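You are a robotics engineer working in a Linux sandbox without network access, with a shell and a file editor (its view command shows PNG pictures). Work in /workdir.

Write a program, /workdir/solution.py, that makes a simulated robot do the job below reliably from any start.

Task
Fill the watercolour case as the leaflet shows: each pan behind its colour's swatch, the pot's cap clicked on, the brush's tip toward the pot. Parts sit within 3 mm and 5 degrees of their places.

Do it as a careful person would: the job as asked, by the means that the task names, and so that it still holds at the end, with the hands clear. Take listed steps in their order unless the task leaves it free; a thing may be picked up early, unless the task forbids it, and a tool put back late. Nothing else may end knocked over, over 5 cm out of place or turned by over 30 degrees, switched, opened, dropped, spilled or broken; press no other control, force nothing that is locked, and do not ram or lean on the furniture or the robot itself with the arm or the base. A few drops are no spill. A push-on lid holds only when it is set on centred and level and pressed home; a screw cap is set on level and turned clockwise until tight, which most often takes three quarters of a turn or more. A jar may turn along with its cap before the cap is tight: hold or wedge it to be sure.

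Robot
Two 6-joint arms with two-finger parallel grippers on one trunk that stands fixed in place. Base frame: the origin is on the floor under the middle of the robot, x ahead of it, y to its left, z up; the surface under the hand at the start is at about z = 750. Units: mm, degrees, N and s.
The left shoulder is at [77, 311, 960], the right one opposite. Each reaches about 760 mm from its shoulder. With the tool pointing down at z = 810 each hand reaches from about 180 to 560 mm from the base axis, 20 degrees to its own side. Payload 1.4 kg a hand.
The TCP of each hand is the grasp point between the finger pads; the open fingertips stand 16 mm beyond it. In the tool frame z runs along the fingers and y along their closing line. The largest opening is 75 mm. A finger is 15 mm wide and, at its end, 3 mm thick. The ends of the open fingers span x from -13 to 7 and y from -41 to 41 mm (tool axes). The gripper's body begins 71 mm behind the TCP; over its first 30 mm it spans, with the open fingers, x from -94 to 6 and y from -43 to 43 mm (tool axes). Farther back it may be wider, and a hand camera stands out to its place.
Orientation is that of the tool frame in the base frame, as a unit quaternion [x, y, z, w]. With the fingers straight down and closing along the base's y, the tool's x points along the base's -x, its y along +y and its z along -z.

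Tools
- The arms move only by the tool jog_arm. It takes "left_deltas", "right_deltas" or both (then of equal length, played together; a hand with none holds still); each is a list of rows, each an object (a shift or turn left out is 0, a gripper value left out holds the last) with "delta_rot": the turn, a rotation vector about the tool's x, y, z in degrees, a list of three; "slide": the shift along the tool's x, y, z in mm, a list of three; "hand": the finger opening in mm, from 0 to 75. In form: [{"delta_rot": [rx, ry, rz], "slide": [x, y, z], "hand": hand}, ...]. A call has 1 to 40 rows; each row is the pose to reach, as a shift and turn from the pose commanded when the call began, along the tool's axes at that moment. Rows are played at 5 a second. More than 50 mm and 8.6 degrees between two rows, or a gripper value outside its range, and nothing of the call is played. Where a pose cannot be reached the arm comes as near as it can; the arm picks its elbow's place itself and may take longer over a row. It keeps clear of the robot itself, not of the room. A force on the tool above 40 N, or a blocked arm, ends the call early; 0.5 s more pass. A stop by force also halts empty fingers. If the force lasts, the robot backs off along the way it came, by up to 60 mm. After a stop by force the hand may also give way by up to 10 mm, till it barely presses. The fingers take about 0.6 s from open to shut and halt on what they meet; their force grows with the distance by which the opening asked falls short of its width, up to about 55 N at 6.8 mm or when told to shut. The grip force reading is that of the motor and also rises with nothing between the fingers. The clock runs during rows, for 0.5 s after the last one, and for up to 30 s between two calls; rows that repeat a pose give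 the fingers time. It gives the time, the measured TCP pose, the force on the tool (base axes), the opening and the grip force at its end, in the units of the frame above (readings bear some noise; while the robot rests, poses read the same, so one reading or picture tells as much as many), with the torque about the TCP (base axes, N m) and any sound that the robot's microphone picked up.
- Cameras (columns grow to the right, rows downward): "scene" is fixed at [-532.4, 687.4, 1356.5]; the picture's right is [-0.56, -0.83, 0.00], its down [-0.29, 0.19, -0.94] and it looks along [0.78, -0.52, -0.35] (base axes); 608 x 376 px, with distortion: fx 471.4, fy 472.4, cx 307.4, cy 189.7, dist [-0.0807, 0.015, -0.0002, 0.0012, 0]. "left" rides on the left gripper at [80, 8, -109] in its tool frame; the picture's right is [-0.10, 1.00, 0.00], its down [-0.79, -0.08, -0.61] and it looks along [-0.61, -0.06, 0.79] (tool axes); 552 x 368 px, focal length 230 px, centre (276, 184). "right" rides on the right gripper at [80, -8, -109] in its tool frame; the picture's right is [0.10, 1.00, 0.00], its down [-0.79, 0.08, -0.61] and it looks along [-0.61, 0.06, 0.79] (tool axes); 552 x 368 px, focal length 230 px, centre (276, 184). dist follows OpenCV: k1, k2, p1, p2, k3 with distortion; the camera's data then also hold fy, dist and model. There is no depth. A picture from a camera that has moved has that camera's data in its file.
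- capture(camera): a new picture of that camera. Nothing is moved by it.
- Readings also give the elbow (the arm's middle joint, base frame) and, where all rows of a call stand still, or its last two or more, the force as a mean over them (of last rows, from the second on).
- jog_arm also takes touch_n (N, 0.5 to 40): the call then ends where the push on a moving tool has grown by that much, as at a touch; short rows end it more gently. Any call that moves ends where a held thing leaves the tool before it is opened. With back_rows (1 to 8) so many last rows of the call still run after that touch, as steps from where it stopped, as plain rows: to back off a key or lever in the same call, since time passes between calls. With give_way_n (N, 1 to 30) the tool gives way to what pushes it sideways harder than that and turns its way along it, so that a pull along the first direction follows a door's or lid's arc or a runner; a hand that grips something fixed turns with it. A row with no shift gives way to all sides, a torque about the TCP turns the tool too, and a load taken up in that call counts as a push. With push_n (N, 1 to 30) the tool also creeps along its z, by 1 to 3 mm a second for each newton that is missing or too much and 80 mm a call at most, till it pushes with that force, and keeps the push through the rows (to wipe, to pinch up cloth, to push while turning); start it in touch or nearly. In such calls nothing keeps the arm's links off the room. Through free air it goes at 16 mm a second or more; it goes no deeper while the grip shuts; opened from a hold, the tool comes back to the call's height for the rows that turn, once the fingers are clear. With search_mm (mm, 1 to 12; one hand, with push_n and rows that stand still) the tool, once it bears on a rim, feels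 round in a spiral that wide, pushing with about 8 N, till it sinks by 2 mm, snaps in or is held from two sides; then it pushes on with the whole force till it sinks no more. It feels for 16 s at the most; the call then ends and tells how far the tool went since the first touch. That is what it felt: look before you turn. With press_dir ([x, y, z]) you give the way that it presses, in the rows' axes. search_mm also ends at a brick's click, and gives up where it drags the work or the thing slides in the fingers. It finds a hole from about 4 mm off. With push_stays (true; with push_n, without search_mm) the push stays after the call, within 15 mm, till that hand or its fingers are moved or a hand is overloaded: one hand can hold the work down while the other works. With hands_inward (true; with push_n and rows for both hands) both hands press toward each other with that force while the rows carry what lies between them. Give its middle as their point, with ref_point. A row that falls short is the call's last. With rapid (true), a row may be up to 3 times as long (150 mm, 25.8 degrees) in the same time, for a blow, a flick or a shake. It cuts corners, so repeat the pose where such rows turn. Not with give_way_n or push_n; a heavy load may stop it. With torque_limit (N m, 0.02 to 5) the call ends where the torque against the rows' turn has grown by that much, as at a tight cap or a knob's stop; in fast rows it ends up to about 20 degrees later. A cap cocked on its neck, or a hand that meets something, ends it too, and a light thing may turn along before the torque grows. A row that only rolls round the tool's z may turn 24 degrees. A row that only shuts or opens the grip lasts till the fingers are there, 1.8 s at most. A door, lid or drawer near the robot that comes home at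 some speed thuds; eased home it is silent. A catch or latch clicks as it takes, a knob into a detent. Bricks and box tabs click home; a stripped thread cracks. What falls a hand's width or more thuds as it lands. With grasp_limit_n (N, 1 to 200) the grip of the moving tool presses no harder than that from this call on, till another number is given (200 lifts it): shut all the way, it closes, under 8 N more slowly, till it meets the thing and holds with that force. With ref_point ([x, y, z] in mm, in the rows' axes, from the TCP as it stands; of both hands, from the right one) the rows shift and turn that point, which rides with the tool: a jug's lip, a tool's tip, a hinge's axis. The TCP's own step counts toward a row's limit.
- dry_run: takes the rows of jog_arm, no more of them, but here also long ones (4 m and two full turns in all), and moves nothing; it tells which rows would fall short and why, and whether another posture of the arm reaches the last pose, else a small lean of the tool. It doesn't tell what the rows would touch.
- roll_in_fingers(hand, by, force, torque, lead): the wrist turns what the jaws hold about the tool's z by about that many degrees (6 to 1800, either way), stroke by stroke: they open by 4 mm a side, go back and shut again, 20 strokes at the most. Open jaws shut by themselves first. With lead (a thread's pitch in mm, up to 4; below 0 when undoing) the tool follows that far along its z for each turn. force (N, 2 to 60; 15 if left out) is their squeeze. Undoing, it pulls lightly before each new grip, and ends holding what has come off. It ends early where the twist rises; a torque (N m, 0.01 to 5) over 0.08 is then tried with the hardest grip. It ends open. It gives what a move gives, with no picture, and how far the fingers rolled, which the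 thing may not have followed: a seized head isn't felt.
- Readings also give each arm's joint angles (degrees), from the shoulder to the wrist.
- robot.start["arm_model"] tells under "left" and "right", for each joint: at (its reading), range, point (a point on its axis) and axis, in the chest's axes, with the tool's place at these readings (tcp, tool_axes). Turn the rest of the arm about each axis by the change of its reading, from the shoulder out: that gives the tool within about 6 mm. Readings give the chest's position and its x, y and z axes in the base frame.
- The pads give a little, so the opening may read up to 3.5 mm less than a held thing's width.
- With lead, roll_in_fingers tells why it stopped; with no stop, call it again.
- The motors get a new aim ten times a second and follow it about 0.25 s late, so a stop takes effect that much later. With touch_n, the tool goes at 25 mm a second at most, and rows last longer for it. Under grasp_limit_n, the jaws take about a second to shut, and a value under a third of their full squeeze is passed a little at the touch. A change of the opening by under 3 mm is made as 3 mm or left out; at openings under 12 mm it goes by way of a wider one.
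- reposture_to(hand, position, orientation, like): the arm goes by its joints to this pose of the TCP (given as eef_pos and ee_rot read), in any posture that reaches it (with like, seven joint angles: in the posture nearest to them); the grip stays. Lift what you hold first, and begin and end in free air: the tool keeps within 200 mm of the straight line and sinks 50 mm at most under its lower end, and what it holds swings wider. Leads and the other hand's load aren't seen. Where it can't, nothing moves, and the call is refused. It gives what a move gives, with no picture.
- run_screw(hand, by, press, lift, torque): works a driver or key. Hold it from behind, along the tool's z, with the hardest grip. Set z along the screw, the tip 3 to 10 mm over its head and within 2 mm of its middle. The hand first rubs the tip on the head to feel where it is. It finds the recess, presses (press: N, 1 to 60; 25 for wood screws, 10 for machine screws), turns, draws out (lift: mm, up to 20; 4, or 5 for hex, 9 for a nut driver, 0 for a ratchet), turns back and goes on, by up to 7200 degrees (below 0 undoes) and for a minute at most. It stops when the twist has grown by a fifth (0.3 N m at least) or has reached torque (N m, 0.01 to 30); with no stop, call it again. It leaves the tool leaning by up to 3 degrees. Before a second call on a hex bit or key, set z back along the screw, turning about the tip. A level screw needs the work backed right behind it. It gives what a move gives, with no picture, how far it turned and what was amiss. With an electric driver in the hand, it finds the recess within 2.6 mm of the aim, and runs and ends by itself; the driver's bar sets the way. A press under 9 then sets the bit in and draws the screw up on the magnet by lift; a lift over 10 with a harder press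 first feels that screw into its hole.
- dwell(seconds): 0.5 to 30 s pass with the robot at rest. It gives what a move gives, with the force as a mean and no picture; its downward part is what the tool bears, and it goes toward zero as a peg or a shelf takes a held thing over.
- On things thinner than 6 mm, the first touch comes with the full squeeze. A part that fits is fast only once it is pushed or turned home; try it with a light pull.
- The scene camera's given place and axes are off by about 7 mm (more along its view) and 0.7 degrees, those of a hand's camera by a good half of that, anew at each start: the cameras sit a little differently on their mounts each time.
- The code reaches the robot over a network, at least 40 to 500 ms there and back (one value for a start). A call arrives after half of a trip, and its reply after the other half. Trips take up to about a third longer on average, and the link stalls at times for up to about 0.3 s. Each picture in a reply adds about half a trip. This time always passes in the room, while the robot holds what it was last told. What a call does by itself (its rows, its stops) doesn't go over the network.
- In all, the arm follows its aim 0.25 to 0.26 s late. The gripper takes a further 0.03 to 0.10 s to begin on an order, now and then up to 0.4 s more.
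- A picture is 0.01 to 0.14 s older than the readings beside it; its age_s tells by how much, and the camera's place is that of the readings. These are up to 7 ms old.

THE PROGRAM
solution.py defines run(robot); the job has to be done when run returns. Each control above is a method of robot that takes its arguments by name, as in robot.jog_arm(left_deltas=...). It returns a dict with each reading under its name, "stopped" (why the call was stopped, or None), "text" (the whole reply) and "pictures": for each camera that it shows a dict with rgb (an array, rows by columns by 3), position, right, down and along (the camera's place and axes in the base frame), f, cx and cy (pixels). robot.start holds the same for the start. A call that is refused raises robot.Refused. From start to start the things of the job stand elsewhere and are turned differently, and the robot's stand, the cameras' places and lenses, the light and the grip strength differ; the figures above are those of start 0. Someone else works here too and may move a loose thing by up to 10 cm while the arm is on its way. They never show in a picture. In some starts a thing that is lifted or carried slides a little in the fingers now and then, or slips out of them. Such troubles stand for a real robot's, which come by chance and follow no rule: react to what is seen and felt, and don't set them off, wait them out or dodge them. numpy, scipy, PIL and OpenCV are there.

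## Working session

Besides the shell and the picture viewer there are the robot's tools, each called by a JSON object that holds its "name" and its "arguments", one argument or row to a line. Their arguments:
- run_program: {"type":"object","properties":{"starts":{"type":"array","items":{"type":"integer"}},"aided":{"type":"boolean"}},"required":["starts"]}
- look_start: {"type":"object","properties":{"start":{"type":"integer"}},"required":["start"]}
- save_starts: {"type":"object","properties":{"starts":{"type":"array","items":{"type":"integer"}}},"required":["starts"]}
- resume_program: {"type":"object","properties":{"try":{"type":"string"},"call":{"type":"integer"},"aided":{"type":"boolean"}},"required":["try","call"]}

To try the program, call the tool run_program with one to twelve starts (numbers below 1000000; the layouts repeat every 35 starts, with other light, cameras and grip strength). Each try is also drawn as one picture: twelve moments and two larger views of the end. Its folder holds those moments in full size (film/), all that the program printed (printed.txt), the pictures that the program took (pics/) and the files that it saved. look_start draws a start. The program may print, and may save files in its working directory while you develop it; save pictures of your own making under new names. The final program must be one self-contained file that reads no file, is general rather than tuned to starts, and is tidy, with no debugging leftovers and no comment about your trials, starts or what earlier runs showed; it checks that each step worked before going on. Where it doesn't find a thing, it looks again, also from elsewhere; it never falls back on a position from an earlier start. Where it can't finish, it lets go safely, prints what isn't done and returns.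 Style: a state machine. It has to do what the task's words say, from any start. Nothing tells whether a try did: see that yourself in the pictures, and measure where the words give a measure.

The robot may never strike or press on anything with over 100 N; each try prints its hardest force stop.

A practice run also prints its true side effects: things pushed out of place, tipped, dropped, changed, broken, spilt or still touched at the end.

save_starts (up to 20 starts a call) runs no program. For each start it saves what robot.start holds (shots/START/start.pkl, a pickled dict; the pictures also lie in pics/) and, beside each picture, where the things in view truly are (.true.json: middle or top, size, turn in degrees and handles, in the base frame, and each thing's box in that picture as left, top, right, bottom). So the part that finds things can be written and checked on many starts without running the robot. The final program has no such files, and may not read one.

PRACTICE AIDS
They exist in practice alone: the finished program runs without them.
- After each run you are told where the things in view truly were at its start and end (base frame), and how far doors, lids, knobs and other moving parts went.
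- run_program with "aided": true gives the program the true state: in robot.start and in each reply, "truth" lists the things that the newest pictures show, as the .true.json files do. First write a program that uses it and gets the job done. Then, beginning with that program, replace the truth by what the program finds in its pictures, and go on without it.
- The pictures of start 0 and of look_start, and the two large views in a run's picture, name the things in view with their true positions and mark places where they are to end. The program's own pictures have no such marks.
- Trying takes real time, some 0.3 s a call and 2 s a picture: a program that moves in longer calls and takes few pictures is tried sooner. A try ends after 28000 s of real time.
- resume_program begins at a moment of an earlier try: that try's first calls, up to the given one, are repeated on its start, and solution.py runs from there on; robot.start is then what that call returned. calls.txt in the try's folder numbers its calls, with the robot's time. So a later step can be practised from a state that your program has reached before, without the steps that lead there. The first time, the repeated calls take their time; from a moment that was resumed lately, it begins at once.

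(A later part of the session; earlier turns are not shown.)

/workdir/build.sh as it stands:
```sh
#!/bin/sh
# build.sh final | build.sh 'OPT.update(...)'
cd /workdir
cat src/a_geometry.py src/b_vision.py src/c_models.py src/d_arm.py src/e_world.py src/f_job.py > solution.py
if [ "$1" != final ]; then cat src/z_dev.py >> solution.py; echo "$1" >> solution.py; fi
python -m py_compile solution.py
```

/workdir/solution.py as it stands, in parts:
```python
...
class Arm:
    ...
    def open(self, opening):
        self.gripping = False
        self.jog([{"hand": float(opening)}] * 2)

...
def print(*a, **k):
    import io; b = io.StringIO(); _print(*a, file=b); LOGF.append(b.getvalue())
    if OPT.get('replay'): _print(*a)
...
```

```bash
cd /workdir && cat src/e_world.py; cat s.sh tmp/last.py; ls runs/032_start247 runs/032_start247/pics | head -30
```

```text
# ---------------------------------------------------------------- what is known of the scene

Place = namedtuple("Place", "name shape seat")
PLACES = [Place(name + " pan", PANS[name], pose(SWATCHES[name] + POCKET_FROM_SWATCH)) for name in PAINTS] + [
    Place("water pot", POT, pose(RING)),
    Place("pot cap", CAP, pose(RING + Z * 36)),
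    Place("brush", BRUSH, pose(BRUSH_SEAT, rotation(Z * -90)))]
PAN_PLACES, (POT_PLACE, CAP_PLACE, BRUSH_PLACE) = PLACES[:-3], PLACES[-3:]

# How far a part may be from a guess of its pose, if it lies ...
LYING = (10, 10, 0.6, 0.3, 0.3, 10)       # on a known level
ABOUT_LYING = (10, 10, 2, 1, 1, 10)       # the same, seen from a pose that is less well known
SEATED = (2, 2, 0.3, 0.3, 0.3, 3)         # in its place
UPRIGHT = (10, 10, 10, 0.5, 0.5, 10)      # on any level
ASKEW = (5, 5, 5, 12, 12, 10)             # anyhow
TUMBLED = (10, 10, 0.6, 0.3, 0.3, 10)     # on its side or its top, at a known height (along the world's axes)
IN_HAND = (1, 0.5, 1.2, 1, 1.2, 1)        # between the fingers (y along their closing line, z up)
SLIPPED = (1, 0.7, 6, 1.5, 10, 1.5)       # the same, after a slip
TABLE_GLOW = np.array([1, 0.85, 0.65])    # the tint of the light on an upright face


class Thing:
    def __init__(self, shape, T):
        self.shape, self.pose = shape, T
        self.place = None                 # where it is seated
        self.sightings, self.colours = 0, []

    def is_like(self, shape):
        return type(self.shape) is type(shape)

    @property
    def tumbled(self):
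        return self.shape is not BRUSH and tilt(self.pose) > TUMBLED_TILT


def paint_colour(view, T):
    """A pan's paint as a share of its white rim's brightness; None if no even paint shows."""
    grid = apply(T, list(itertools.product(np.linspace(-14, 14, 9), np.linspace(-8, 8, 5), [PAN.face])))
    grid = grid[view.shows(grid, view.hand(), 0)]
    if len(grid) < 10:
        return None
    paint = view.sample(view.project(grid)[None])[0]
    across = [(x, side * y, PAN.face)
              for x in np.linspace(-16, 16, 9) for side in (1, -1) for y in np.linspace(11.5, 14, 6)]
    rim = view.sample(view.project(apply(T, across)).reshape(-1, 6, 2)).max(axis=1)
    white = np.percentile(rim.mean(axis=1), 70)
    middle = np.median(paint, axis=0)
    even = np.percentile(np.abs(paint - middle).max(axis=1), 90) < 0.15 * white
    return middle / white if even else None


def colour_costs(colours):
    """How badly a pan's colour samples go with each paint. Glare adds white to a sample."""
    paints, costs = np.array(list(PAINTS.values())) / 225, []
    for colour in colours:
        glare = np.linspace(0, 0.8, 17)[:, None, None]
        misses = colour - (paints + glare * (1 - paints))
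        brightness = misses.mean(axis=2)
        hue = np.square(misses - brightness[..., None]).sum(axis=2)
        costs.append(np.log1p((hue / 0.06 ** 2 + (brightness / 0.12) ** 2 + 4 * glare[..., 0]).min(axis=0) / 2))
    return np.mean(costs, axis=0)


def painted(view, shape, T):
    """The shape, for a pan in the paint that shows at that pose; None if there is no such paint."""
    if not isinstance(shape, Pan):
        return shape
    colour = paint_colour(view, T)
    return None if colour is None else PAN_PLACES[colour_costs([colour]).argmin()].shape


def tumbled_colour(views, shape, T):
    """The paint of a pan at a pose; None if the pictures do not bear out which way it faces.
    Paint that does not face up is taken to be the shape's, until the pan is turned over."""
    rise, view = max(((unit(apply(inverse(T), view.camera[:3, 3]) - PAN.middle)[2], view) for view in views),
                     key=lambda option: abs(option[0]))
    colour, paint = paint_colour(view, T if rise > 0 else T @ PAN.overturned), 1 - shape.off_paint / WHITE
    if colour is None or abs(rise) < 0.2:
        return None
    white = colour.min() > 0.75
    if abs(90 - tilt(T)) < 90 - TUMBLED_TILT:
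        lights = np.array([level * TABLE_GLOW ** share for level in np.linspace(0.5, 1.1, 7) for share in (0, 0.5, 1)])
        white = np.linalg.norm(lights - colour, axis=1).min() < np.linalg.norm(lights * paint - colour, axis=1).min()
    if white == (rise > 0):
        return None
    return colour if tilt(T) < TUMBLED_TILT else paint


class World:
    def __init__(self):
        self.case = self.ground = None
        self.things = []
        self.stands = []
        self.held, self.hold = None, None     # the part in the fingers, and its pose in the tool's frame

    def height(self, level):
        return self.case[2, 3] + level

    def over_case(self, T, margin=0):
        x, y, _ = apply(inverse(self.case), T[:3, 3])
        return abs(x) < CASE_X + margin and abs(y) < CASE_Y + margin

    def seated(self, place):
        return next((thing for thing in self.things if thing.place is place), None)

    def parts(self, skip=None):
        return [(thing.pose, thing.shape.solid) for thing in self.things if thing not in (skip, self.held)]

    def obstacles(self, skip=None):
        return ([(self.ground, solid) for solid in GROUND] + self.stands + self.parts(skip)
                + [(self.case, solid) for solid in [CASE_FLOOR] + CASE_FRAME + CASE_FITTINGS])

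    def screens(self, thing):
        """What may hide a part in the case from a camera."""
        return lambda view: view.hand() + self.parts(thing) + [(self.case, solid) for solid in CASE_FITTINGS]

    def spare_poses(self, thing, place):
        """Free spots for a part on the table before the mat, where both arms reach."""
        front = min(MAT_FRONT, apply(inverse(self.ground) @ self.case, CASE_FLOOR.corners)[:, 0].min() - 30)
        level = TABLE + thing.shape.lies_at[0]
        poses = [self.ground @ pose((front - back, y - self.ground[1, 3], level), place.seat[:3, :3])
                 for back in (35, 75) for y in (0, 70, -70, 140, -140)]
        return [T for T in poses if all(solid.clearance(apply(inverse(P) @ T, thing.shape.solid.skin)).min() > 22
                                        for P, solid in self.parts(thing))]

    def clearance(self, tool, opening, skip):
        points = apply(tool, hand_points(opening))
        points = points[points[:, 2] < self.height(70)]
        return min(solid.clearance(apply(inverse(T), points)).min(initial=50) for T, solid in self.obstacles(skip))

    def headroom(self, tool):
        """By how much the hand and its load have to rise to pass over all things."""
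        if self.case is None:
            return 0
        points, rise = apply(tool, hand_points(45)), 0
        if self.held:
            points = np.vstack([points, apply(tool @ self.hold, self.held.shape.solid.skin)])
        for T, solid in self.obstacles():
            local, top = apply(inverse(T), points)[:, :2], apply(T, solid.corners)[:, 2].max()
            low, high = solid.corners[:, :2].min(axis=0) - 10, solid.corners[:, :2].max(axis=0) + 10
            rise = (top + 6 - points[((local > low) & (local < high)).all(axis=1), 2]).max(initial=rise)
        return rise

    # ---- the case

    def fit_case(self, view, guess, slack):
        shift = guess @ inverse(guess if self.case is None else self.case)
        pans = [place for place in PAN_PLACES if self.seated(place)]
        screens = [(guess, solid) for solid in CASE_FRAME + CASE_FITTINGS]
        screens += [(shift @ T, solid) for T, solid in self.parts()]
        if self.held:
            screens.append((view.tool @ self.hold, self.held.shape.solid))

        def edges(view, eye):
            return np.vstack([case_edges(eye)] + [moved(seat, pan.top_edges(apply(inverse(seat), eye), 3, 0.5))
                                                  for _, pan, seat in pans])

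        return fit([view], edges, guess, slack, 12, (5, 4, 3, 2, 1.5), view.tool, lambda view: view.hand() + screens)

    def track_case(self, view):
        """Fits the case near where it is expected."""
        results = []
        for depth, roll in ((0, 0), (3, 0), (-3, 0), (0, 1), (0, -1)):
            nudge = view.camera @ twist((0, 0, depth, 0, 0, roll)) @ inverse(view.camera)
            results.append(self.fit_case(view, nudge @ self.case, (2.5, 2.5, 2.5, 0.6, 0.6, 0.6)))
            if not 0 < results[-1].quality < 0.8:
                break
        return max(results, key=lambda result: result.quality)

    def seek_case(self, view):
        """Fits the case wherever its colours show, be they swatches or seated pans."""
        guess = guess_case(view)
        if guess is None or tilt(guess) > 15:
            return None
        results = [self.fit_case(view, guess @ pose(shift), (30, 30, 30, 5, 5, 5))
                   for shift in (np.zeros(3), -POCKET_FROM_SWATCH - PAN.height * Z)]
        return max(results, key=lambda result: result.quality)

    def anchor(self, arm, view):
        """Corrects the view's and the arm's pose by the case; tells whether enough of it shows."""
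        def sound(result):
            return result and result.quality > (0.78 if beside and result.support < 0.3 else 0.66)

        beside = self.case is None or not self.over_case(view.tool, 15)
        result = self.track_case(view) if arm.practised else None
        if not sound(result):
            result = self.seek_case(view)
            if not sound(result) or result.support < 0.2:
                return False
            if self.case is None:
                self.case = self.ground = levelled(result.pose)
            elif arm.practised and self.has_moved_to(result.pose):
                if result.quality < 0.78 or result.support < 0.3:
                    return False
                self.shift_case(levelled(result.pose, self.height(0)))
        elif result.support < (0.04 if self.held else 0.1):
            return False
        view.tool = self.case @ inverse(result.pose) @ view.tool
        arm.sighted(view.tool, result.support > 0.3 and (not arm.practised or distance(view.tool, arm.tool) < 20))
        return True

    def has_moved_to(self, case):
        """The case can only slide: if it seems to have risen or sunk, the arm's readings are at fault."""
        x, y, z, _, _, yaw = np.abs(gap(self.case, case))
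        return (max(x, y) > 8 or yaw > 2.5) and z < 12

    def shift_case(self, case):
        for thing in self.things:
            if thing.place:
                thing.pose = case @ inverse(self.case) @ thing.pose
        self.case = case

    # ---- the parts

    def nearest_level(self, shape, T):
        """The height at which a loose part would lie: on its stands, the mat or the table."""
        for stand, _ in self.stands if shape is BRUSH else ():
            if within(apply(inverse(stand), T[:3, 3])[:2], (30, 12)):
                return stand[2, 3]
        on_mat = apply(inverse(self.ground), T[:3, 3])[0] > MAT_FRONT - 15
        levels = [TABLE + shape.lies_at[0]] + [MAT + lift for lift in shape.lies_at if on_mat]
        return min(map(self.height, levels), key=lambda height: abs(height - T[2, 3]))

    def settle(self, view, shape, guess, search=0):
        """Fits a loose part: on the mat or the table if its size agrees with that, else anyhow."""
        def screens(view):
            return view.hand() + [(self.case, solid) for solid in CASE_FITTINGS if self.over_case(guess)]

        free = locate([view], shape, guess, UPRIGHT, search, screens=screens)
        if free.quality < 0.3:
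            return free
        askew = locate([view], shape, free.pose, ASKEW, screens=screens)
        if self.over_case(free.pose, 5):
            return askew
        height, face = self.nearest_level(shape, free.pose), view.project(apply(free.pose, Z * shape.face))
        start = levelled(pose(view.on_plane(face[None], height + shape.face)[0], free.pose[:3, :3]), height)
        level = locate([view], shape, start, LYING if view.anchored else ABOUT_LYING, reaches=(3, 2, 1.5))
        if free.quality > level.quality + 0.3 and distance(free.pose, level.pose) < 4:
            level = free
        return likelier(shape, level, askew, 0.1)

    def candidates(self, view, kind, levels, anywhere):
        """Fits of a kind of part to the patches in a picture, each with the part's shape."""
        seeds = [(painted(view, kind, seed), seed) for level in levels
                 for outline in outlines(view, kind, self.height(level + kind.face))
                 if distance(outline, view.camera) < 380 and (anywhere or not self.over_case(outline))
                 for seed in kind.seeds(outline)]
        return [(shape, self.settle(view, shape, seed)) for shape, seed in seeds if shape]

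    def notice(self, view):
        """Takes in the parts that a picture shows standing upright beside the case."""
        for kind in (PAN, POT, CAP, BRUSH):
            level, taken = MAT + kind.lies_at[-1], []
            for shape, result in sorted(self.candidates(view, kind, [level], False), key=lambda c: -c[1].support):
                T = result.pose
                if (result.quality > shape.least_quality and result.support > 0.6 and tilt(T) < 3
                        and T[2, 3] < self.height(level + 4) and all(distance(T, other) > 18 for other in taken)):
                    taken.append(T)
                    self.record(view, shape, levelled(T, self.nearest_level(shape, T)))

    def record(self, view, shape, T):
        colours = [paint_colour(view, T)] if isinstance(shape, Pan) else []
        if colours and colours[0] is None:
            return
        thing = next((t for t in self.things if t.is_like(shape) and distance(t.pose, T) < 18), None)
        if thing is None:
            thing = Thing(shape, T)
            self.things.append(thing)
        if not thing.place:
            if view.anchored:
                thing.pose = alike(shape, T, thing.pose)
            thing.sightings += 1
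            thing.colours += colours
        if shape is BRUSH and T[2, 3] > self.height(MAT + 12) and not self.stands:
            self.stands = [(T, solid) for solid in BRUSH.stands]

    def has_room(self, shape, T, overlap):
        """Whether a part might lie at that pose."""
        points = apply(T, np.vstack([shape.solid.skin, shape.solid.corners.mean(axis=0)]))
        fits_in = isinstance(shape, Pan) or tilt(T) < TUMBLED_TILT
        return points[:, 2].min() < self.height(45 if shape is CAP else 30) and all(
            solid.clearance(apply(inverse(P), points)).min() > -overlap
            for P, solid in self.obstacles() if not (fits_in and solid in CASE_FRAME + CASE_FITTINGS))

    def resting_spots(self, views):
        """A grid of spots that the pictures show, on the levels where something might rest."""
        for x, y in itertools.product(range(-245, 200, 48), range(-432, 433, 48)):
            in_case = self.over_case(self.ground @ pose((x, y, 0)), 15)
            for level in [MAT if x > MAT_FRONT else TABLE] + [0, 9, PAN.height] * int(in_case):
                spot = self.ground @ pose((x, y, level))
                if all(distance(spot, view.camera) < 330 and view.shows(spot[None, :3, 3], view.hand())
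                       for view in views):
                    yield spot

    def discover(self, views, shape):
        """Takes in parts of a shape however and wherever they lie, if two pictures agree on them."""
        def plausible(T, overlap):
            return all(shape.looks_right(view, T) for view in views) and self.has_room(shape, T, overlap)

        is_pan = isinstance(shape, Pan)
        if is_pan:
            seeds = list(tumbled_poses(*views))
        else:
            seeds = [result.pose for view in views for _, result in self.candidates(view, shape, (0, 20), True)]
        for spot in self.resting_spots(views) if isinstance(shape, Round) else ():
            rests = shape.rests((70, 90, 110) if self.over_case(spot, 25) else (90,))
            seeds += scan(views, shape.contour, [spot @ T for T in rests], 24)[:12]
        results = [fit(views, shape.tumbled_edges, T, ASKEW, reaches=(6, 4, 3, 2, 2), screens=self.screens(None))
                   for T in seeds if plausible(T, 7)]
        for result in sorted(results, key=lambda result: -result.score):
            if result.quality > 0.65 and result.support > 1.2 and plausible(result.pose, 3):
                thing = Thing(shape, result.pose)
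                if not is_pan:
                    return self.things.append(thing)
                thing.colours = [tumbled_colour(views, shape, result.pose)]
                if thing.colours[0] is not None:
                    self.things.append(thing)

    def thing_for(self, place):
        """The loose part that belongs in a place, if it is known."""
        loose = [thing for thing in self.things if thing.is_like(place.shape) and not thing.place]
        if not isinstance(place.shape, Pan) or not loose:
            return max(loose, key=lambda thing: thing.sightings, default=None)
        empty = [k for k, other in enumerate(PAN_PLACES) if not self.seated(other)]
        costs = np.transpose([colour_costs(thing.colours)[empty] for thing in loose])
        _, choices = linear_sum_assignment(np.c_[costs, np.full((len(empty),) * 2, 2.0)])
        choice = choices[[PAN_PLACES[k].name for k in empty].index(place.name)]
        return loose[choice] if choice < len(loose) else None
#!/bin/sh
# s.sh RUN : anomalies only
for d in runs/$1*; do echo "#### $d"; grep -n "^ ! \|^[a-z_]*: \|SITS NOT\|FAILED\|SEARCH\|^no way\|Traceback\|Error" $d/log.txt | grep -v "heard: snap'\]" | cut -c1-190 | sed 's/; the commanded pose is now the measured one//'; done
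# last.py RUNPREFIX [starts]: the last picture of each try
import sys,glob,pickle,cv2,numpy as np
ims=[]
for d in sorted(glob.glob('/workdir/runs/'+sys.argv[1]+'*')):
    if sys.argv[2:] and d.split('start')[1] not in sys.argv[2:]: continue
    f=sorted(glob.glob(d+'/pics/*.png'),key=lambda p:int(p.split('/')[-1].split('_')[0]))[-1]
    im=cv2.imread(f)[0:330,30:520].copy(); cv2.putText(im,d.split('_')[-1],(5,20),0,0.6,(0,0,255),2); ims.append(im)
while len(ims)%3: ims.append(ims[0]*0)
cv2.imwrite('/workdir/tmp/a.png',np.vstack([np.hstack(ims[i:i+3]) for i in range(0,len(ims),3)]))
runs/032_start247:
calls.txt
film
film.png
log.txt
pics
printed.txt
rec.pkl
solution.py
views.pkl

runs/032_start247/pics:
000_left.json
000_left.png
000_right.json
000_right.png
000_scene.json
000_scene.png
005_left.json
005_left.png
007_left.json
007_left.png
010_left.json
010_left.png
011_left.json
011_left.png
013_left.json
013_left.png
016_left.json
016_left.png
```

```bash
cd /workdir && ./build.sh final && awk 'length > 120 {print FILENAME": "FNR}' solution.py; python - <<'E'
import ast,re,collections
s=open('solution.py').read(); t=ast.parse(s)
defs=set()
for n in ast.walk(t):
    if isinstance(n,(ast.FunctionDef,ast.ClassDef)): defs.add(n.name)
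    elif isinstance(n,ast.Name) and isinstance(n.ctx,ast.Store): defs.add(n.id)
    elif isinstance(n,ast.Attribute) and isinstance(n.ctx,ast.Store): defs.add(n.attr)
    elif isinstance(n,(ast.Import,ast.ImportFrom)): defs|={a.asname or a.name for a in n.names}
    elif isinstance(n,ast.arg): defs.add(n.arg)
loads=collections.Counter()
for n in ast.walk(t):
    if isinstance(n,ast.Name) and isinstance(n.ctx,ast.Load): loads[n.id]+=1
    elif isinstance(n,ast.Attribute) and isinstance(n.ctx,ast.Load): loads[n.attr]+=1
print(sorted(d for d in defs if not loads[d]))
print(len(s.splitlines()))
E
grep -n -i "open(\|truth\|pickle\|start [0-9]\|trial\|debug" solution.py | head -20
```

```text
['_', '__init__', 'check', 'choose', 'finish', 'press', 'recover', 'review', 'survey']
1911
1038:    def open(self, opening):
1055:            self.open(opening)
1717:        arm.open(arm.opening + (3.2 if self.thing.is_like(PAN) else 7))
1889:            arm.open(min(75, arm.opening + 4))
```

{"name": "run_program", "arguments": {
  "starts": [350,351,352,353,354,355,356,357,358,359]
}}

```text
start 350: the program ran to its end; ended at 854 s after 494 calls; force stops 0; side effects: none; picture: runs/033_start350/film.png
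truly, at the start (base frame, mm): yellow paint pan middle [520.0, -245.0, 769.0], turned -93.0 degrees; beige paint pan middle [440.0, 212.0, 769.0], turned -89.0 degrees; orange paint pan middle [440.0, -379.0, 769.0], turned -87.0 degrees; red paint pan middle [507.0, 270.0, 769.0], turned 134.0 degrees; pink paint pan middle [422.0, 150.0, 769.0], turned 41.0 degrees; purple paint pan middle [520.0, -312.0, 769.0], turned -82.0 degrees; blue paint pan middle [520.0, 212.0, 769.0], turned -94.0 degrees; teal paint pan middle [520.0, -379.0, 769.0], turned -92.0 degrees; green paint pan middle [440.0, -245.0, 769.0], turned -88.0 degrees; brown paint pan middle [520.0, 145.0, 769.0], turned -84.0 degrees; grey paint pan middle [440.0, -312.0, 769.0], turned -98.0 degrees; black paint pan middle [440.0, 279.0, 769.0], turned -99.0 degrees; water pot middle [610.0, -265.0, 782.0], turned -90.0 degrees; mop brush middle [620.0, 207.0, 778.0], turned 54.0 degrees; pot cap middle [610.0, -350.0, 767.0], turned -90.0 degrees; watercolour case middle [520.0, -50.0, 775.0], turned -90.0 degrees
truly, at the end (base frame, mm): yellow paint pan middle [544.0, 63.0, 777.0], turned -90.0 degrees; beige paint pan middle [544.0, 31.0, 777.0], turned -90.0 degrees; orange paint pan middle [544.0, -2.0, 777.0], turned -90.0 degrees; red paint pan middle [544.0, -33.0, 777.0], turned 90.0 degrees; pink paint pan middle [544.0, -65.0, 777.0], turned 90.0 degrees; purple paint pan middle [544.0, -98.0, 777.0], turned -90.0 degrees; blue paint pan middle [474.0, 63.0, 777.0], turned -90.0 degrees; teal paint pan middle [474.0, 31.0, 777.0], turned -90.0 degrees; green paint pan middle [474.0, -1.0, 777.0], turned -90.0 degrees; brown paint pan middle [474.0, -33.0, 777.0], turned -90.0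 degrees; grey paint pan middle [474.0, -65.0, 777.0], turned -90.0 degrees; black paint pan middle [474.0, -97.0, 777.0], turned -90.0 degrees; water pot middle [546.0, -151.0, 790.0], turned -96.0 degrees; mop brush middle [590.0, -59.0, 786.0], turned 0.0 degrees; pot cap middle [546.0, -151.0, 811.0], turned -108.0 degrees; blue t-shirt middle [392.0, 741.0, 760.0], its own corners (two of the hem, then the upper outer ends) [[192.0, 892.0, 752.0], [215.0, 580.0, 752.0], [505.0, 529.0, 754.0], [489.0, 914.0, 751.0]], the middle of its top edge [500.0, 741.0, 752.0], 56% lying open
set_aside: stopped in row 8 (right hand): the held thing left the tool; the commanded pose is now the measured one
The case is filled.

start 351: the program ran to its end; ended at 808 s after 526 calls; force stops 0; side effects: none; picture: runs/033_start351/film.png
truly, at the start (base frame, mm): yellow paint pan middle [570.0, -195.0, 769.0], turned -93.0 degrees; beige paint pan middle [490.0, 262.0, 769.0], turned -89.0 degrees; orange paint pan middle [493.0, -348.0, 769.0], turned 13.0 degrees; red paint pan middle [570.0, 329.0, 769.0], turned -83.0 degrees; pink paint pan middle [490.0, 195.0, 769.0], turned -100.0 degrees; purple paint pan middle [570.0, -262.0, 769.0], turned -82.0 degrees; blue paint pan middle [570.0, 262.0, 769.0], turned -94.0 degrees; teal paint pan middle [570.0, -329.0, 769.0], turned -92.0 degrees; green paint pan middle [490.0, -195.0, 769.0], turned -88.0 degrees; brown paint pan middle [570.0, 195.0, 769.0], turned -84.0 degrees; grey paint pan middle [490.0, -262.0, 769.0], turned -98.0 degrees; black paint pan middle [490.0, 329.0, 769.0], turned -99.0 degrees; water pot middle [660.0, -215.0, 782.0], turned -90.0 degrees; mop brush middle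 [670.0, 257.0, 778.0], turned 54.0 degrees; pot cap middle [660.0, -300.0, 767.0], turned -90.0 degrees; watercolour case middle [570.0, 0.0, 775.0], turned -90.0 degrees
truly, at the end (base frame, mm): yellow paint pan middle [594.0, 113.0, 777.0], turned -90.0 degrees; beige paint pan middle [594.0, 81.0, 777.0], turned -90.0 degrees; orange paint pan middle [595.0, 49.0, 777.0], turned -90.0 degrees; red paint pan middle [595.0, 17.0, 777.0], turned -90.0 degrees; pink paint pan middle [595.0, -15.0, 777.0], turned -90.0 degrees; purple paint pan middle [594.0, -47.0, 777.0], turned -90.0 degrees; blue paint pan middle [524.0, 113.0, 777.0], turned -90.0 degrees; teal paint pan middle [524.0, 81.0, 777.0], turned -90.0 degrees; green paint pan middle [525.0, 49.0, 777.0], turned -90.0 degrees; brown paint pan middle [524.0, 17.0, 777.0], turned -90.0 degrees; grey paint pan middle [524.0, -15.0, 777.0], turned -90.0 degrees; black paint pan middle [524.0, -47.0, 777.0], turned -90.0 degrees; water pot middle [596.0, -101.0, 790.0], turned -93.0 degrees; mop brush middle [640.0, -9.0, 786.0], turned 0.0 degrees; pot cap middle [596.0, -101.0, 811.0], turned -68.0 degrees
The case is filled.

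start 352: the program ran to its end; ended at 1009 s after 491 calls; force stops 0; side effects: none; picture: runs/033_start352/film.png
truly, at the start (base frame, mm): yellow paint pan middle [520.0, -345.0, 769.0], turned -93.0 degrees; beige paint pan middle [440.0, 112.0, 769.0], turned -89.0 degrees; orange paint pan middle [440.0, -479.0, 769.0], turned -87.0 degrees; red paint pan middle [505.0, 169.0, 769.0], turned 160.0 degrees; pink paint pan middle [440.0, 45.0, 769.0], turned -100.0 degrees; purple paint pan middle [520.0, -412.0, 769.0], turned -82.0 degrees; blue paint pan middle [520.0, 112.0, 769.0], turned -94.0 degrees; teal paint pan middle [520.0, -479.0, 769.0], turned -92.0 degrees; green paint pan middle [428.0, -332.0, 769.0], turned 105.0 degrees; brown paint pan middle [520.0, 45.0, 769.0], turned -84.0 degrees; grey paint pan middle [427.0, -395.0, 769.0], turned 59.0 degrees; black paint pan middle [440.0, 179.0, 769.0], turned -99.0 degrees; water pot middle [610.0, -365.0, 782.0], turned -90.0 degrees; mop brush middle [620.0, 107.0, 778.0], turned 54.0 degrees; pot cap middle [610.0, -450.0, 767.0], turned -90.0 degrees; watercolour case middle [520.0, -150.0, 775.0], turned -90.0 degrees
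truly, at the end (base frame, mm): yellow paint pan middle [544.0, -38.0, 777.0], turned -90.0 degrees; beige paint pan middle [544.0, -70.0, 777.0], turned -90.0 degrees; orange paint pan middle [544.0, -102.0, 777.0], turned -90.0 degrees; red paint pan middle [544.0, -134.0, 777.0], turned 90.0 degrees; pink paint pan middle [544.0, -166.0, 777.0], turned -90.0 degrees; purple paint pan middle [544.0, -198.0, 777.0], turned -90.0 degrees; blue paint pan middle [474.0, -37.0, 777.0], turned -90.0 degrees; teal paint pan middle [475.0, -69.0, 777.0], turned -90.0 degrees; green paint pan middle [474.0, -101.0, 777.0], turned 90.0 degrees; brown paint pan middle [474.0, -133.0, 777.0], turned -90.0 degrees; grey paint pan middle [474.0, -165.0, 777.0], turned 90.0 degrees; black paint pan middle [473.0, -198.0, 777.0], turned -90.0 degrees; water pot middle [545.0, -252.0, 790.0], turned -74.0 degrees; mop brush middle [590.0, -156.0, 786.0], turned 0.0 degrees; pot cap middle [545.0, -252.0, 811.0], turned -38.0 degrees; blue t-shirt middle [392.0, 641.0, 760.0], its own corners (two of the hem, then the upper outer ends) [[192.0, 792.0, 752.0], [215.0, 480.0, 752.0], [505.0, 429.0, 754.0], [489.0, 814.0, 751.0]], the middle of its top edge [500.0, 641.0, 752.0], 56% lying open
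pick: stopped in row 6 (right hand): the held thing left the tool; the commanded pose is now the measured one
put: stopped in row 8 (right hand): the held thing left the tool; the commanded pose is now the measured one
The case is filled.

start 353: the program ran to its end; ended at 743 s after 463 calls; force stops 0; side effects: none; picture: runs/033_start353/film.png
truly, at the start (base frame, mm): yellow paint pan middle [520.0, -245.0, 769.0], turned -93.0 degrees; beige paint pan middle [440.0, 212.0, 769.0], turned -89.0 degrees; orange paint pan middle [446.0, -398.0, 769.0], turned 61.0 degrees; red paint pan middle [520.0, 279.0, 769.0], turned -83.0 degrees; pink paint pan middle [440.0, 145.0, 769.0], turned -100.0 degrees; purple paint pan middle [520.0, -312.0, 769.0], turned -82.0 degrees; blue paint pan middle [520.0, 212.0, 769.0], turned -94.0 degrees; teal paint pan middle [504.0, -384.0, 769.0], turned -158.0 degrees; green paint pan middle [440.0, -245.0, 769.0], turned -88.0 degrees; brown paint pan middle [520.0, 145.0, 769.0], turned -84.0 degrees; grey paint pan middle [440.0, -312.0, 769.0], turned -98.0 degrees; black paint pan middle [440.0, 279.0, 769.0], turned -99.0 degrees; water pot middle [610.0, -265.0, 782.0], turned -90.0 degrees; mop brush middle [620.0, 207.0, 778.0], turned 54.0 degrees; pot cap middle [610.0, -350.0, 767.0], turned -90.0 degrees; blue t-shirt middle [392.0, 741.0, 760.0], its own corners (two of the hem, then the upper outer ends) [[192.0, 892.0, 752.0], [215.0, 580.0, 752.0], [505.0, 529.0, 754.0], [489.0, 914.0, 751.0]], the middle of its top edge [500.0, 741.0, 752.0], 56% lying open
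truly, at the end (base frame, mm): yellow paint pan middle [545.0, 63.0, 777.0], turned -90.0 degrees; beige paint pan middle [544.0, 31.0, 777.0], turned -90.0 degrees; orange paint pan middle [544.0, -1.0, 777.0], turned 90.0 degrees; red paint pan middle [544.0, -33.0, 777.0], turned -90.0 degrees; pink paint pan middle [544.0, -65.0, 777.0], turned -90.0 degrees; purple paint pan middle [544.0, -97.0, 777.0], turned -90.0 degrees; blue paint pan middle [474.0, 63.0, 777.0], turned -90.0 degrees; teal paint pan middle [474.0, 31.0, 777.0], turned -90.0 degrees; green paint pan middle [474.0, -1.0, 777.0], turned -90.0 degrees; brown paint pan middle [474.0, -33.0, 777.0], turned -90.0 degrees; grey paint pan middle [474.0, -65.0, 777.0], turned -90.0 degrees; black paint pan middle [474.0, -97.0, 777.0], turned -90.0 degrees; water pot middle [546.0, -151.0, 790.0], turned -97.0 degrees; mop brush middle [590.0, -58.0, 786.0], turned 0.0 degrees; pot cap middle [546.0, -151.0, 811.0], turned -50.0 degrees; blue t-shirt middle [392.0, 741.0, 760.0], its own corners (two of the hem, then the upper outer ends) [[192.0, 892.0, 752.0], [215.0, 580.0, 752.0], [505.0, 529.0, 754.0], [489.0, 914.0, 751.0]], the middle of its top edge [500.0, 741.0, 752.0], 56% lying open
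The case is filled.

start 354: the program ran to its end; ended at 734 s after 470 calls; force stops 0; side effects: none; picture: runs/033_start354/film.png
truly, at the start (base frame, mm): yellow paint pan middle [506.0, -145.0, 769.0], turned -3.0 degrees; beige paint pan middle [440.0, 312.0, 769.0], turned -89.0 degrees; orange paint pan middle [440.0, -279.0, 769.0], turned -87.0 degrees; red paint pan middle [520.0, 379.0, 769.0], turned -83.0 degrees; pink paint pan middle [440.0, 245.0, 769.0], turned -100.0 degrees; purple paint pan middle [520.0, -212.0, 769.0], turned -82.0 degrees; blue paint pan middle [520.0, 312.0, 769.0], turned -94.0 degrees; teal paint pan middle [520.0, -279.0, 769.0], turned -92.0 degrees; green paint pan middle [453.0, -129.0, 769.0], turned 76.0 degrees; brown paint pan middle [520.0, 245.0, 769.0], turned -84.0 degrees; grey paint pan middle [440.0, -212.0, 769.0], turned -98.0 degrees; black paint pan middle [440.0, 379.0, 769.0], turned -99.0 degrees; water pot middle [610.0, -165.0, 782.0], turned -90.0 degrees; mop brush middle [620.0, 307.0, 778.0], turned 54.0 degrees; pot cap middle [610.0, -250.0, 767.0], turned -90.0 degrees; watercolour case middle [520.0, 50.0, 775.0], turned -90.0 degrees
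truly, at the end (base frame, mm): yellow paint pan middle [544.0, 163.0, 777.0], turned -90.0 degrees; beige paint pan middle [544.0, 131.0, 777.0], turned -90.0 degrees; orange paint pan middle [544.0, 99.0, 777.0], turned -90.0 degrees; red paint pan middle [545.0, 67.0, 777.0], turned -90.0 degrees; pink paint pan middle [544.0, 35.0, 777.0], turned -90.0 degrees; purple paint pan middle [544.0, 3.0, 777.0], turned -90.0 degrees; blue paint pan middle [474.0, 163.0, 777.0], turned -90.0 degrees; teal paint pan middle [475.0, 131.0, 777.0], turned -90.0 degrees; green paint pan middle [474.0, 99.0, 777.0], turned 90.0 degrees; brown paint pan middle [475.0, 67.0, 777.0], turned -90.0 degrees; grey paint pan middle [474.0, 35.0, 777.0], turned -90.0 degrees; black paint pan middle [474.0, 2.0, 777.0], turned -90.0 degrees; water pot middle [546.0, -51.0, 790.0], turned -98.0 degrees; mop brush middle [590.0, 42.0, 786.0], turned 0.0 degrees; pot cap middle [546.0, -51.0, 811.0], turned -76.0 degrees
The case is filled.

start 355: the program ran to its end; ended at 760 s after 473 calls; force stops 0; side effects: none; picture: runs/033_start355/film.png
truly, at the start (base frame, mm): yellow paint pan middle [520.0, -245.0, 769.0], turned -93.0 degrees; beige paint pan middle [440.0, 212.0, 769.0], turned -89.0 degrees; orange paint pan middle [441.0, -390.0, 769.0], turned -96.0 degrees; red paint pan middle [520.0, 279.0, 769.0], turned -83.0 degrees; pink paint pan middle [440.0, 145.0, 769.0], turned -100.0 degrees; purple paint pan middle [520.0, -312.0, 769.0], turned -82.0 degrees; blue paint pan middle [520.0, 212.0, 769.0], turned -94.0 degrees; teal paint pan middle [535.0, -379.0, 769.0], turned -75.0 degrees; green paint pan middle [440.0, -245.0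, 769.0], turned -88.0 degrees; brown paint pan middle [520.0, 145.0, 769.0], turned -84.0 degrees; grey paint pan middle [456.0, -331.0, 769.0], turned -65.0 degrees; black paint pan middle [440.0, 279.0, 769.0], turned -99.0 degrees; water pot middle [610.0, -265.0, 782.0], turned -90.0 degrees; mop brush middle [620.0, 207.0, 778.0], turned 53.0 degrees; pot cap middle [610.0, -350.0, 767.0], turned -90.0 degrees; blue t-shirt middle [392.0, 741.0, 760.0], its own corners (two of the hem, then the upper outer ends) [[192.0, 892.0, 752.0], [215.0, 580.0, 752.0], [505.0, 529.0, 754.0], [489.0, 914.0, 751.0]], the middle of its top edge [500.0, 741.0, 752.0], 56% lying open
truly, at the end (base frame, mm): yellow paint pan middle [544.0, 63.0, 777.0], turned -90.0 degrees; beige paint pan middle [544.0, 31.0, 777.0], turned -90.0 degrees; orange paint pan middle [544.0, -1.0, 777.0], turned -90.0 degrees; red paint pan middle [544.0, -33.0, 777.0], turned -90.0 degrees; pink paint pan middle [544.0, -65.0, 777.0], turned -90.0 degrees; purple paint pan middle [544.0, -98.0, 777.0], turned -90.0 degrees; blue paint pan middle [474.0, 63.0, 777.0], turned -90.0 degrees; teal paint pan middle [474.0, 31.0, 777.0], turned -90.0 degrees; green paint pan middle [474.0, -1.0, 777.0], turned -90.0 degrees; brown paint pan middle [474.0, -33.0, 777.0], turned -91.0 degrees; grey paint pan middle [474.0, -65.0, 777.0], turned -90.0 degrees; black paint pan middle [474.0, -98.0, 777.0], turned -90.0 degrees; water pot middle [546.0, -151.0, 790.0], turned -80.0 degrees; mop brush middle [590.0, -59.0, 786.0], turned 0.0 degrees; pot cap middle [546.0, -151.0, 811.0], turned -83.0 degrees; blue t-shirt middle [392.0, 741.0, 760.0], its own corners (two of the hem, then the upper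 outer ends) [[192.0, 892.0, 752.0], [215.0, 580.0, 752.0], [505.0, 529.0, 754.0], [489.0, 914.0, 751.0]], the middle of its top edge [500.0, 741.0, 752.0], 56% lying open
pick: stopped in row 7 (left hand): the held thing left the tool; the commanded pose is now the measured one
The case is filled.

start 356: the program ran to its end; ended at 753 s after 458 calls; force stops 0; side effects: none; picture: runs/033_start356/film.png
truly, at the start (base frame, mm): yellow paint pan middle [520.0, -195.0, 769.0], turned -93.0 degrees; beige paint pan middle [440.0, 262.0, 769.0], turned -89.0 degrees; orange paint pan middle [440.0, -329.0, 769.0], turned -87.0 degrees; red paint pan middle [520.0, 329.0, 769.0], turned -83.0 degrees; pink paint pan middle [440.0, 195.0, 769.0], turned -100.0 degrees; blue paint pan middle [520.0, 262.0, 769.0], turned -94.0 degrees; teal paint pan middle [536.0, -324.0, 769.0], turned 106.0 degrees; green paint pan middle [440.0, -195.0, 769.0], turned -88.0 degrees; brown paint pan middle [520.0, 195.0, 769.0], turned -84.0 degrees; grey paint pan middle [438.0, -252.0, 769.0], turned 101.0 degrees; black paint pan middle [456.0, 344.0, 769.0], turned 166.0 degrees; water pot middle [602.0, -205.0, 782.0], turned -57.0 degrees; mop brush middle [620.0, 257.0, 778.0], turned 54.0 degrees; pot cap middle [607.0, -283.0, 767.0], turned 80.0 degrees; blue t-shirt middle [392.0, 791.0, 760.0], its own corners (two of the hem, then the upper outer ends) [[192.0, 942.0, 752.0], [215.0, 630.0, 752.0], [505.0, 579.0, 754.0], [489.0, 964.0, 751.0]], the middle of its top edge [500.0, 791.0, 752.0], 56% lying open
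truly, at the end (base frame, mm): yellow paint pan middle [544.0, 113.0, 777.0], turned -90.0 degrees; beige paint pan middle [545.0, 81.0, 777.0], turned -90.0 degrees; orange paint pan middle [544.0, 49.0, 777.0], turned -90.0 degrees; red paint pan middle [544.0, 17.0, 777.0], turned -90.0 degrees; pink paint pan middle [544.0, -15.0, 777.0], turned -90.0 degrees; purple paint pan middle [544.0, -47.0, 777.0], turned -90.0 degrees; blue paint pan middle [475.0, 113.0, 777.0], turned -90.0 degrees; teal paint pan middle [474.0, 81.0, 777.0], turned 90.0 degrees; green paint pan middle [474.0, 49.0, 777.0], turned -90.0 degrees; brown paint pan middle [474.0, 17.0, 777.0], turned -90.0 degrees; grey paint pan middle [474.0, -15.0, 777.0], turned 90.0 degrees; black paint pan middle [474.0, -47.0, 777.0], turned 90.0 degrees; water pot middle [547.0, -101.0, 790.0], turned -67.0 degrees; mop brush middle [590.0, -8.0, 786.0], turned 0.0 degrees; pot cap middle [547.0, -101.0, 811.0], turned 74.0 degrees
The case is filled.

start 357: the program ran to its end; ended at 970 s after 492 calls; force stops 0; side effects: none; picture: runs/033_start357/film.png
truly, at the start (base frame, mm): yellow paint pan middle [520.0, -245.0, 769.0], turned -93.0 degrees; beige paint pan middle [440.0, 212.0, 769.0], turned -89.0 degrees; orange paint pan middle [440.0, -379.0, 769.0], turned -87.0 degrees; red paint pan middle [510.0, 286.0, 769.0], turned -51.0 degrees; pink paint pan middle [423.0, 136.0, 769.0], turned 69.0 degrees; purple paint pan middle [520.0, -312.0, 769.0], turned -82.0 degrees; blue paint pan middle [520.0, 212.0, 769.0], turned -94.0 degrees; teal paint pan middle [500.0, -396.0, 769.0], turned 92.0 degrees; green paint pan middle [440.0, -245.0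, 769.0], turned -88.0 degrees; brown paint pan middle [520.0, 145.0, 769.0], turned -84.0 degrees; grey paint pan middle [440.0, -312.0, 769.0], turned -98.0 degrees; black paint pan middle [440.0, 279.0, 769.0], turned -99.0 degrees; water pot middle [610.0, -265.0, 782.0], turned -90.0 degrees; mop brush middle [620.0, 207.0, 778.0], turned 54.0 degrees; pot cap middle [610.0, -350.0, 767.0], turned -90.0 degrees; watercolour case middle [520.0, -50.0, 775.0], turned -90.0 degrees
truly, at the end (base frame, mm): yellow paint pan middle [544.0, 63.0, 777.0], turned -90.0 degrees; beige paint pan middle [544.0, 31.0, 777.0], turned -90.0 degrees; orange paint pan middle [545.0, -1.0, 777.0], turned -90.0 degrees; red paint pan middle [545.0, -33.0, 777.0], turned -90.0 degrees; pink paint pan middle [545.0, -65.0, 777.0], turned 90.0 degrees; purple paint pan middle [544.0, -97.0, 777.0], turned -90.0 degrees; blue paint pan middle [475.0, 63.0, 777.0], turned -90.0 degrees; teal paint pan middle [474.0, 31.0, 777.0], turned 90.0 degrees; green paint pan middle [475.0, -1.0, 777.0], turned -90.0 degrees; brown paint pan middle [475.0, -33.0, 777.0], turned -90.0 degrees; grey paint pan middle [474.0, -65.0, 777.0], turned -90.0 degrees; black paint pan middle [474.0, -98.0, 777.0], turned -90.0 degrees; water pot middle [546.0, -151.0, 790.0], turned -72.0 degrees; mop brush middle [590.0, -59.0, 786.0], turned 0.0 degrees; pot cap middle [546.0, -151.0, 811.0], turned 8.0 degrees; blue t-shirt middle [392.0, 741.0, 760.0], its own corners (two of the hem, then the upper outer ends) [[192.0, 892.0, 752.0], [215.0, 580.0, 752.0], [505.0, 529.0, 754.0], [489.0, 914.0, 751.0]], the middle of its top edge [500.0, 741.0, 752.0], 56% lying open
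The case is filled.

start 358: the program ran to its end; ended at 808 s after 528 calls; force stops 0; side effects: none; picture: runs/033_start358/film.png
truly, at the start (base frame, mm): yellow paint pan middle [520.0, -195.0, 769.0], turned -93.0 degrees; beige paint pan middle [450.0, 246.0, 769.0], turned -163.0 degrees; orange paint pan middle [440.0, -329.0, 769.0], turned -87.0 degrees; red paint pan middle [520.0, 329.0, 769.0], turned -83.0 degrees; pink paint pan middle [432.0, 185.0, 769.0], turned 75.0 degrees; purple paint pan middle [504.0, -269.0, 769.0], turned -37.0 degrees; blue paint pan middle [520.0, 262.0, 769.0], turned -94.0 degrees; teal paint pan middle [520.0, -329.0, 769.0], turned -92.0 degrees; green paint pan middle [440.0, -195.0, 769.0], turned -88.0 degrees; brown paint pan middle [503.0, 191.0, 769.0], turned 179.0 degrees; grey paint pan middle [440.0, -262.0, 769.0], turned -98.0 degrees; black paint pan middle [440.0, 329.0, 769.0], turned -99.0 degrees; water pot middle [610.0, -215.0, 782.0], turned -90.0 degrees; mop brush middle [620.0, 257.0, 778.0], turned 54.0 degrees; pot cap middle [610.0, -300.0, 767.0], turned -90.0 degrees; watercolour case middle [520.0, 0.0, 775.0], turned -90.0 degrees
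truly, at the end (base frame, mm): yellow paint pan middle [544.0, 113.0, 777.0], turned -90.0 degrees; beige paint pan middle [545.0, 81.0, 777.0], turned -90.0 degrees; orange paint pan middle [545.0, 49.0, 777.0], turned -90.0 degrees; red paint pan middle [545.0, 18.0, 777.0], turned -90.0 degrees; pink paint pan middle [545.0, -14.0, 777.0], turned 90.0 degrees; purple paint pan middle [545.0, -47.0, 777.0], turned -90.0 degrees; blue paint pan middle [475.0, 114.0, 777.0], turned -90.0 degrees; teal paint pan middle [475.0, 82.0, 777.0], turned -90.0 degrees; green paint pan middle [475.0, 50.0, 777.0], turned -90.0 degrees; brown paint pan middle [475.0, 18.0, 777.0], turned 90.0 degrees; grey paint pan middle [475.0, -14.0, 777.0], turned -90.0 degrees; black paint pan middle [474.0, -47.0, 777.0], turned -90.0 degrees; water pot middle [547.0, -101.0, 790.0], turned -86.0 degrees; mop brush middle [590.0, -9.0, 786.0], turned 0.0 degrees; pot cap middle [547.0, -101.0, 811.0], turned -48.0 degrees
pick: stopped in row 5 (right hand): the held thing left the tool; the commanded pose is now the measured one
The case is filled.

start 359: the program ran to its end; ended at 714 s after 479 calls; force stops 0; side effects: none; picture: runs/033_start359/film.png
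truly, at the start (base frame, mm): yellow paint pan middle [520.0, -195.0, 769.0], turned -93.0 degrees; beige paint pan middle [440.0, 262.0, 769.0], turned -89.0 degrees; orange paint pan middle [440.0, -329.0, 769.0], turned -87.0 degrees; red paint pan middle [520.0, 329.0, 769.0], turned -83.0 degrees; pink paint pan middle [440.0, 195.0, 769.0], turned -100.0 degrees; purple paint pan middle [520.0, -262.0, 769.0], turned -82.0 degrees; blue paint pan middle [520.0, 262.0, 769.0], turned -94.0 degrees; teal paint pan middle [520.0, -329.0, 769.0], turned -92.0 degrees; green paint pan middle [440.0, -195.0, 769.0], turned -88.0 degrees; brown paint pan middle [500.0, 211.0, 769.0], turned 93.0 degrees; grey paint pan middle [421.0, -247.0, 769.0], turned -65.0 degrees; black paint pan middle [440.0, 349.0, 769.0], turned 156.0 degrees; water pot middle [610.0, -215.0, 782.0], turned -90.0 degrees; mop brush middle [620.0, 257.0, 778.0], turned 54.0 degrees; pot cap middle [610.0, -300.0, 767.0], turned -90.0 degrees; blue t-shirt middle [392.0, 791.0, 760.0], its own corners (two of the hem, then the upper outer ends) [[192.0, 942.0, 752.0], [215.0, 630.0, 752.0], [505.0, 579.0, 754.0], [489.0, 964.0, 751.0]], the middle of its top edge [500.0, 791.0, 752.0], 56% lying open
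truly, at the end (base frame, mm): yellow paint pan middle [545.0, 113.0, 777.0], turned -90.0 degrees; beige paint pan middle [545.0, 81.0, 777.0], turned -90.0 degrees; orange paint pan middle [545.0, 49.0, 777.0], turned -90.0 degrees; red paint pan middle [545.0, 17.0, 777.0], turned -90.0 degrees; pink paint pan middle [544.0, -15.0, 777.0], turned -90.0 degrees; purple paint pan middle [545.0, -48.0, 777.0], turned -90.0 degrees; blue paint pan middle [475.0, 113.0, 777.0], turned -90.0 degrees; teal paint pan middle [475.0, 81.0, 777.0], turned -90.0 degrees; green paint pan middle [475.0, 49.0, 777.0], turned -90.0 degrees; brown paint pan middle [475.0, 17.0, 777.0], turned 90.0 degrees; grey paint pan middle [475.0, -15.0, 777.0], turned -90.0 degrees; black paint pan middle [475.0, -48.0, 777.0], turned 90.0 degrees; water pot middle [546.0, -101.0, 790.0], turned -100.0 degrees; mop brush middle [590.0, -8.0, 786.0], turned 0.0 degrees; pot cap middle [546.0, -101.0, 811.0], turned -40.0 degrees
The case is filled.
```

```bash
cd /workdir && python tmp/last.py 033 && python -c "
import cv2; im=cv2.imread('tmp/a.png'); print(im.shape)"; ls runs/033_start350 runs/033_start350/film
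```

```text
(1320, 1470, 3)
runs/033_start350:
calls.txt
film
film.png
pics
printed.txt
solution.py

runs/033_start350/film:
00_0s.png
01_28s.png
02_70s.png
03_98s.png
04_144s.png
05_182s.png
06_268s.png
07_334s.png
08_476s.png
09_590s.png
10_783s.png
11_854s.png
```

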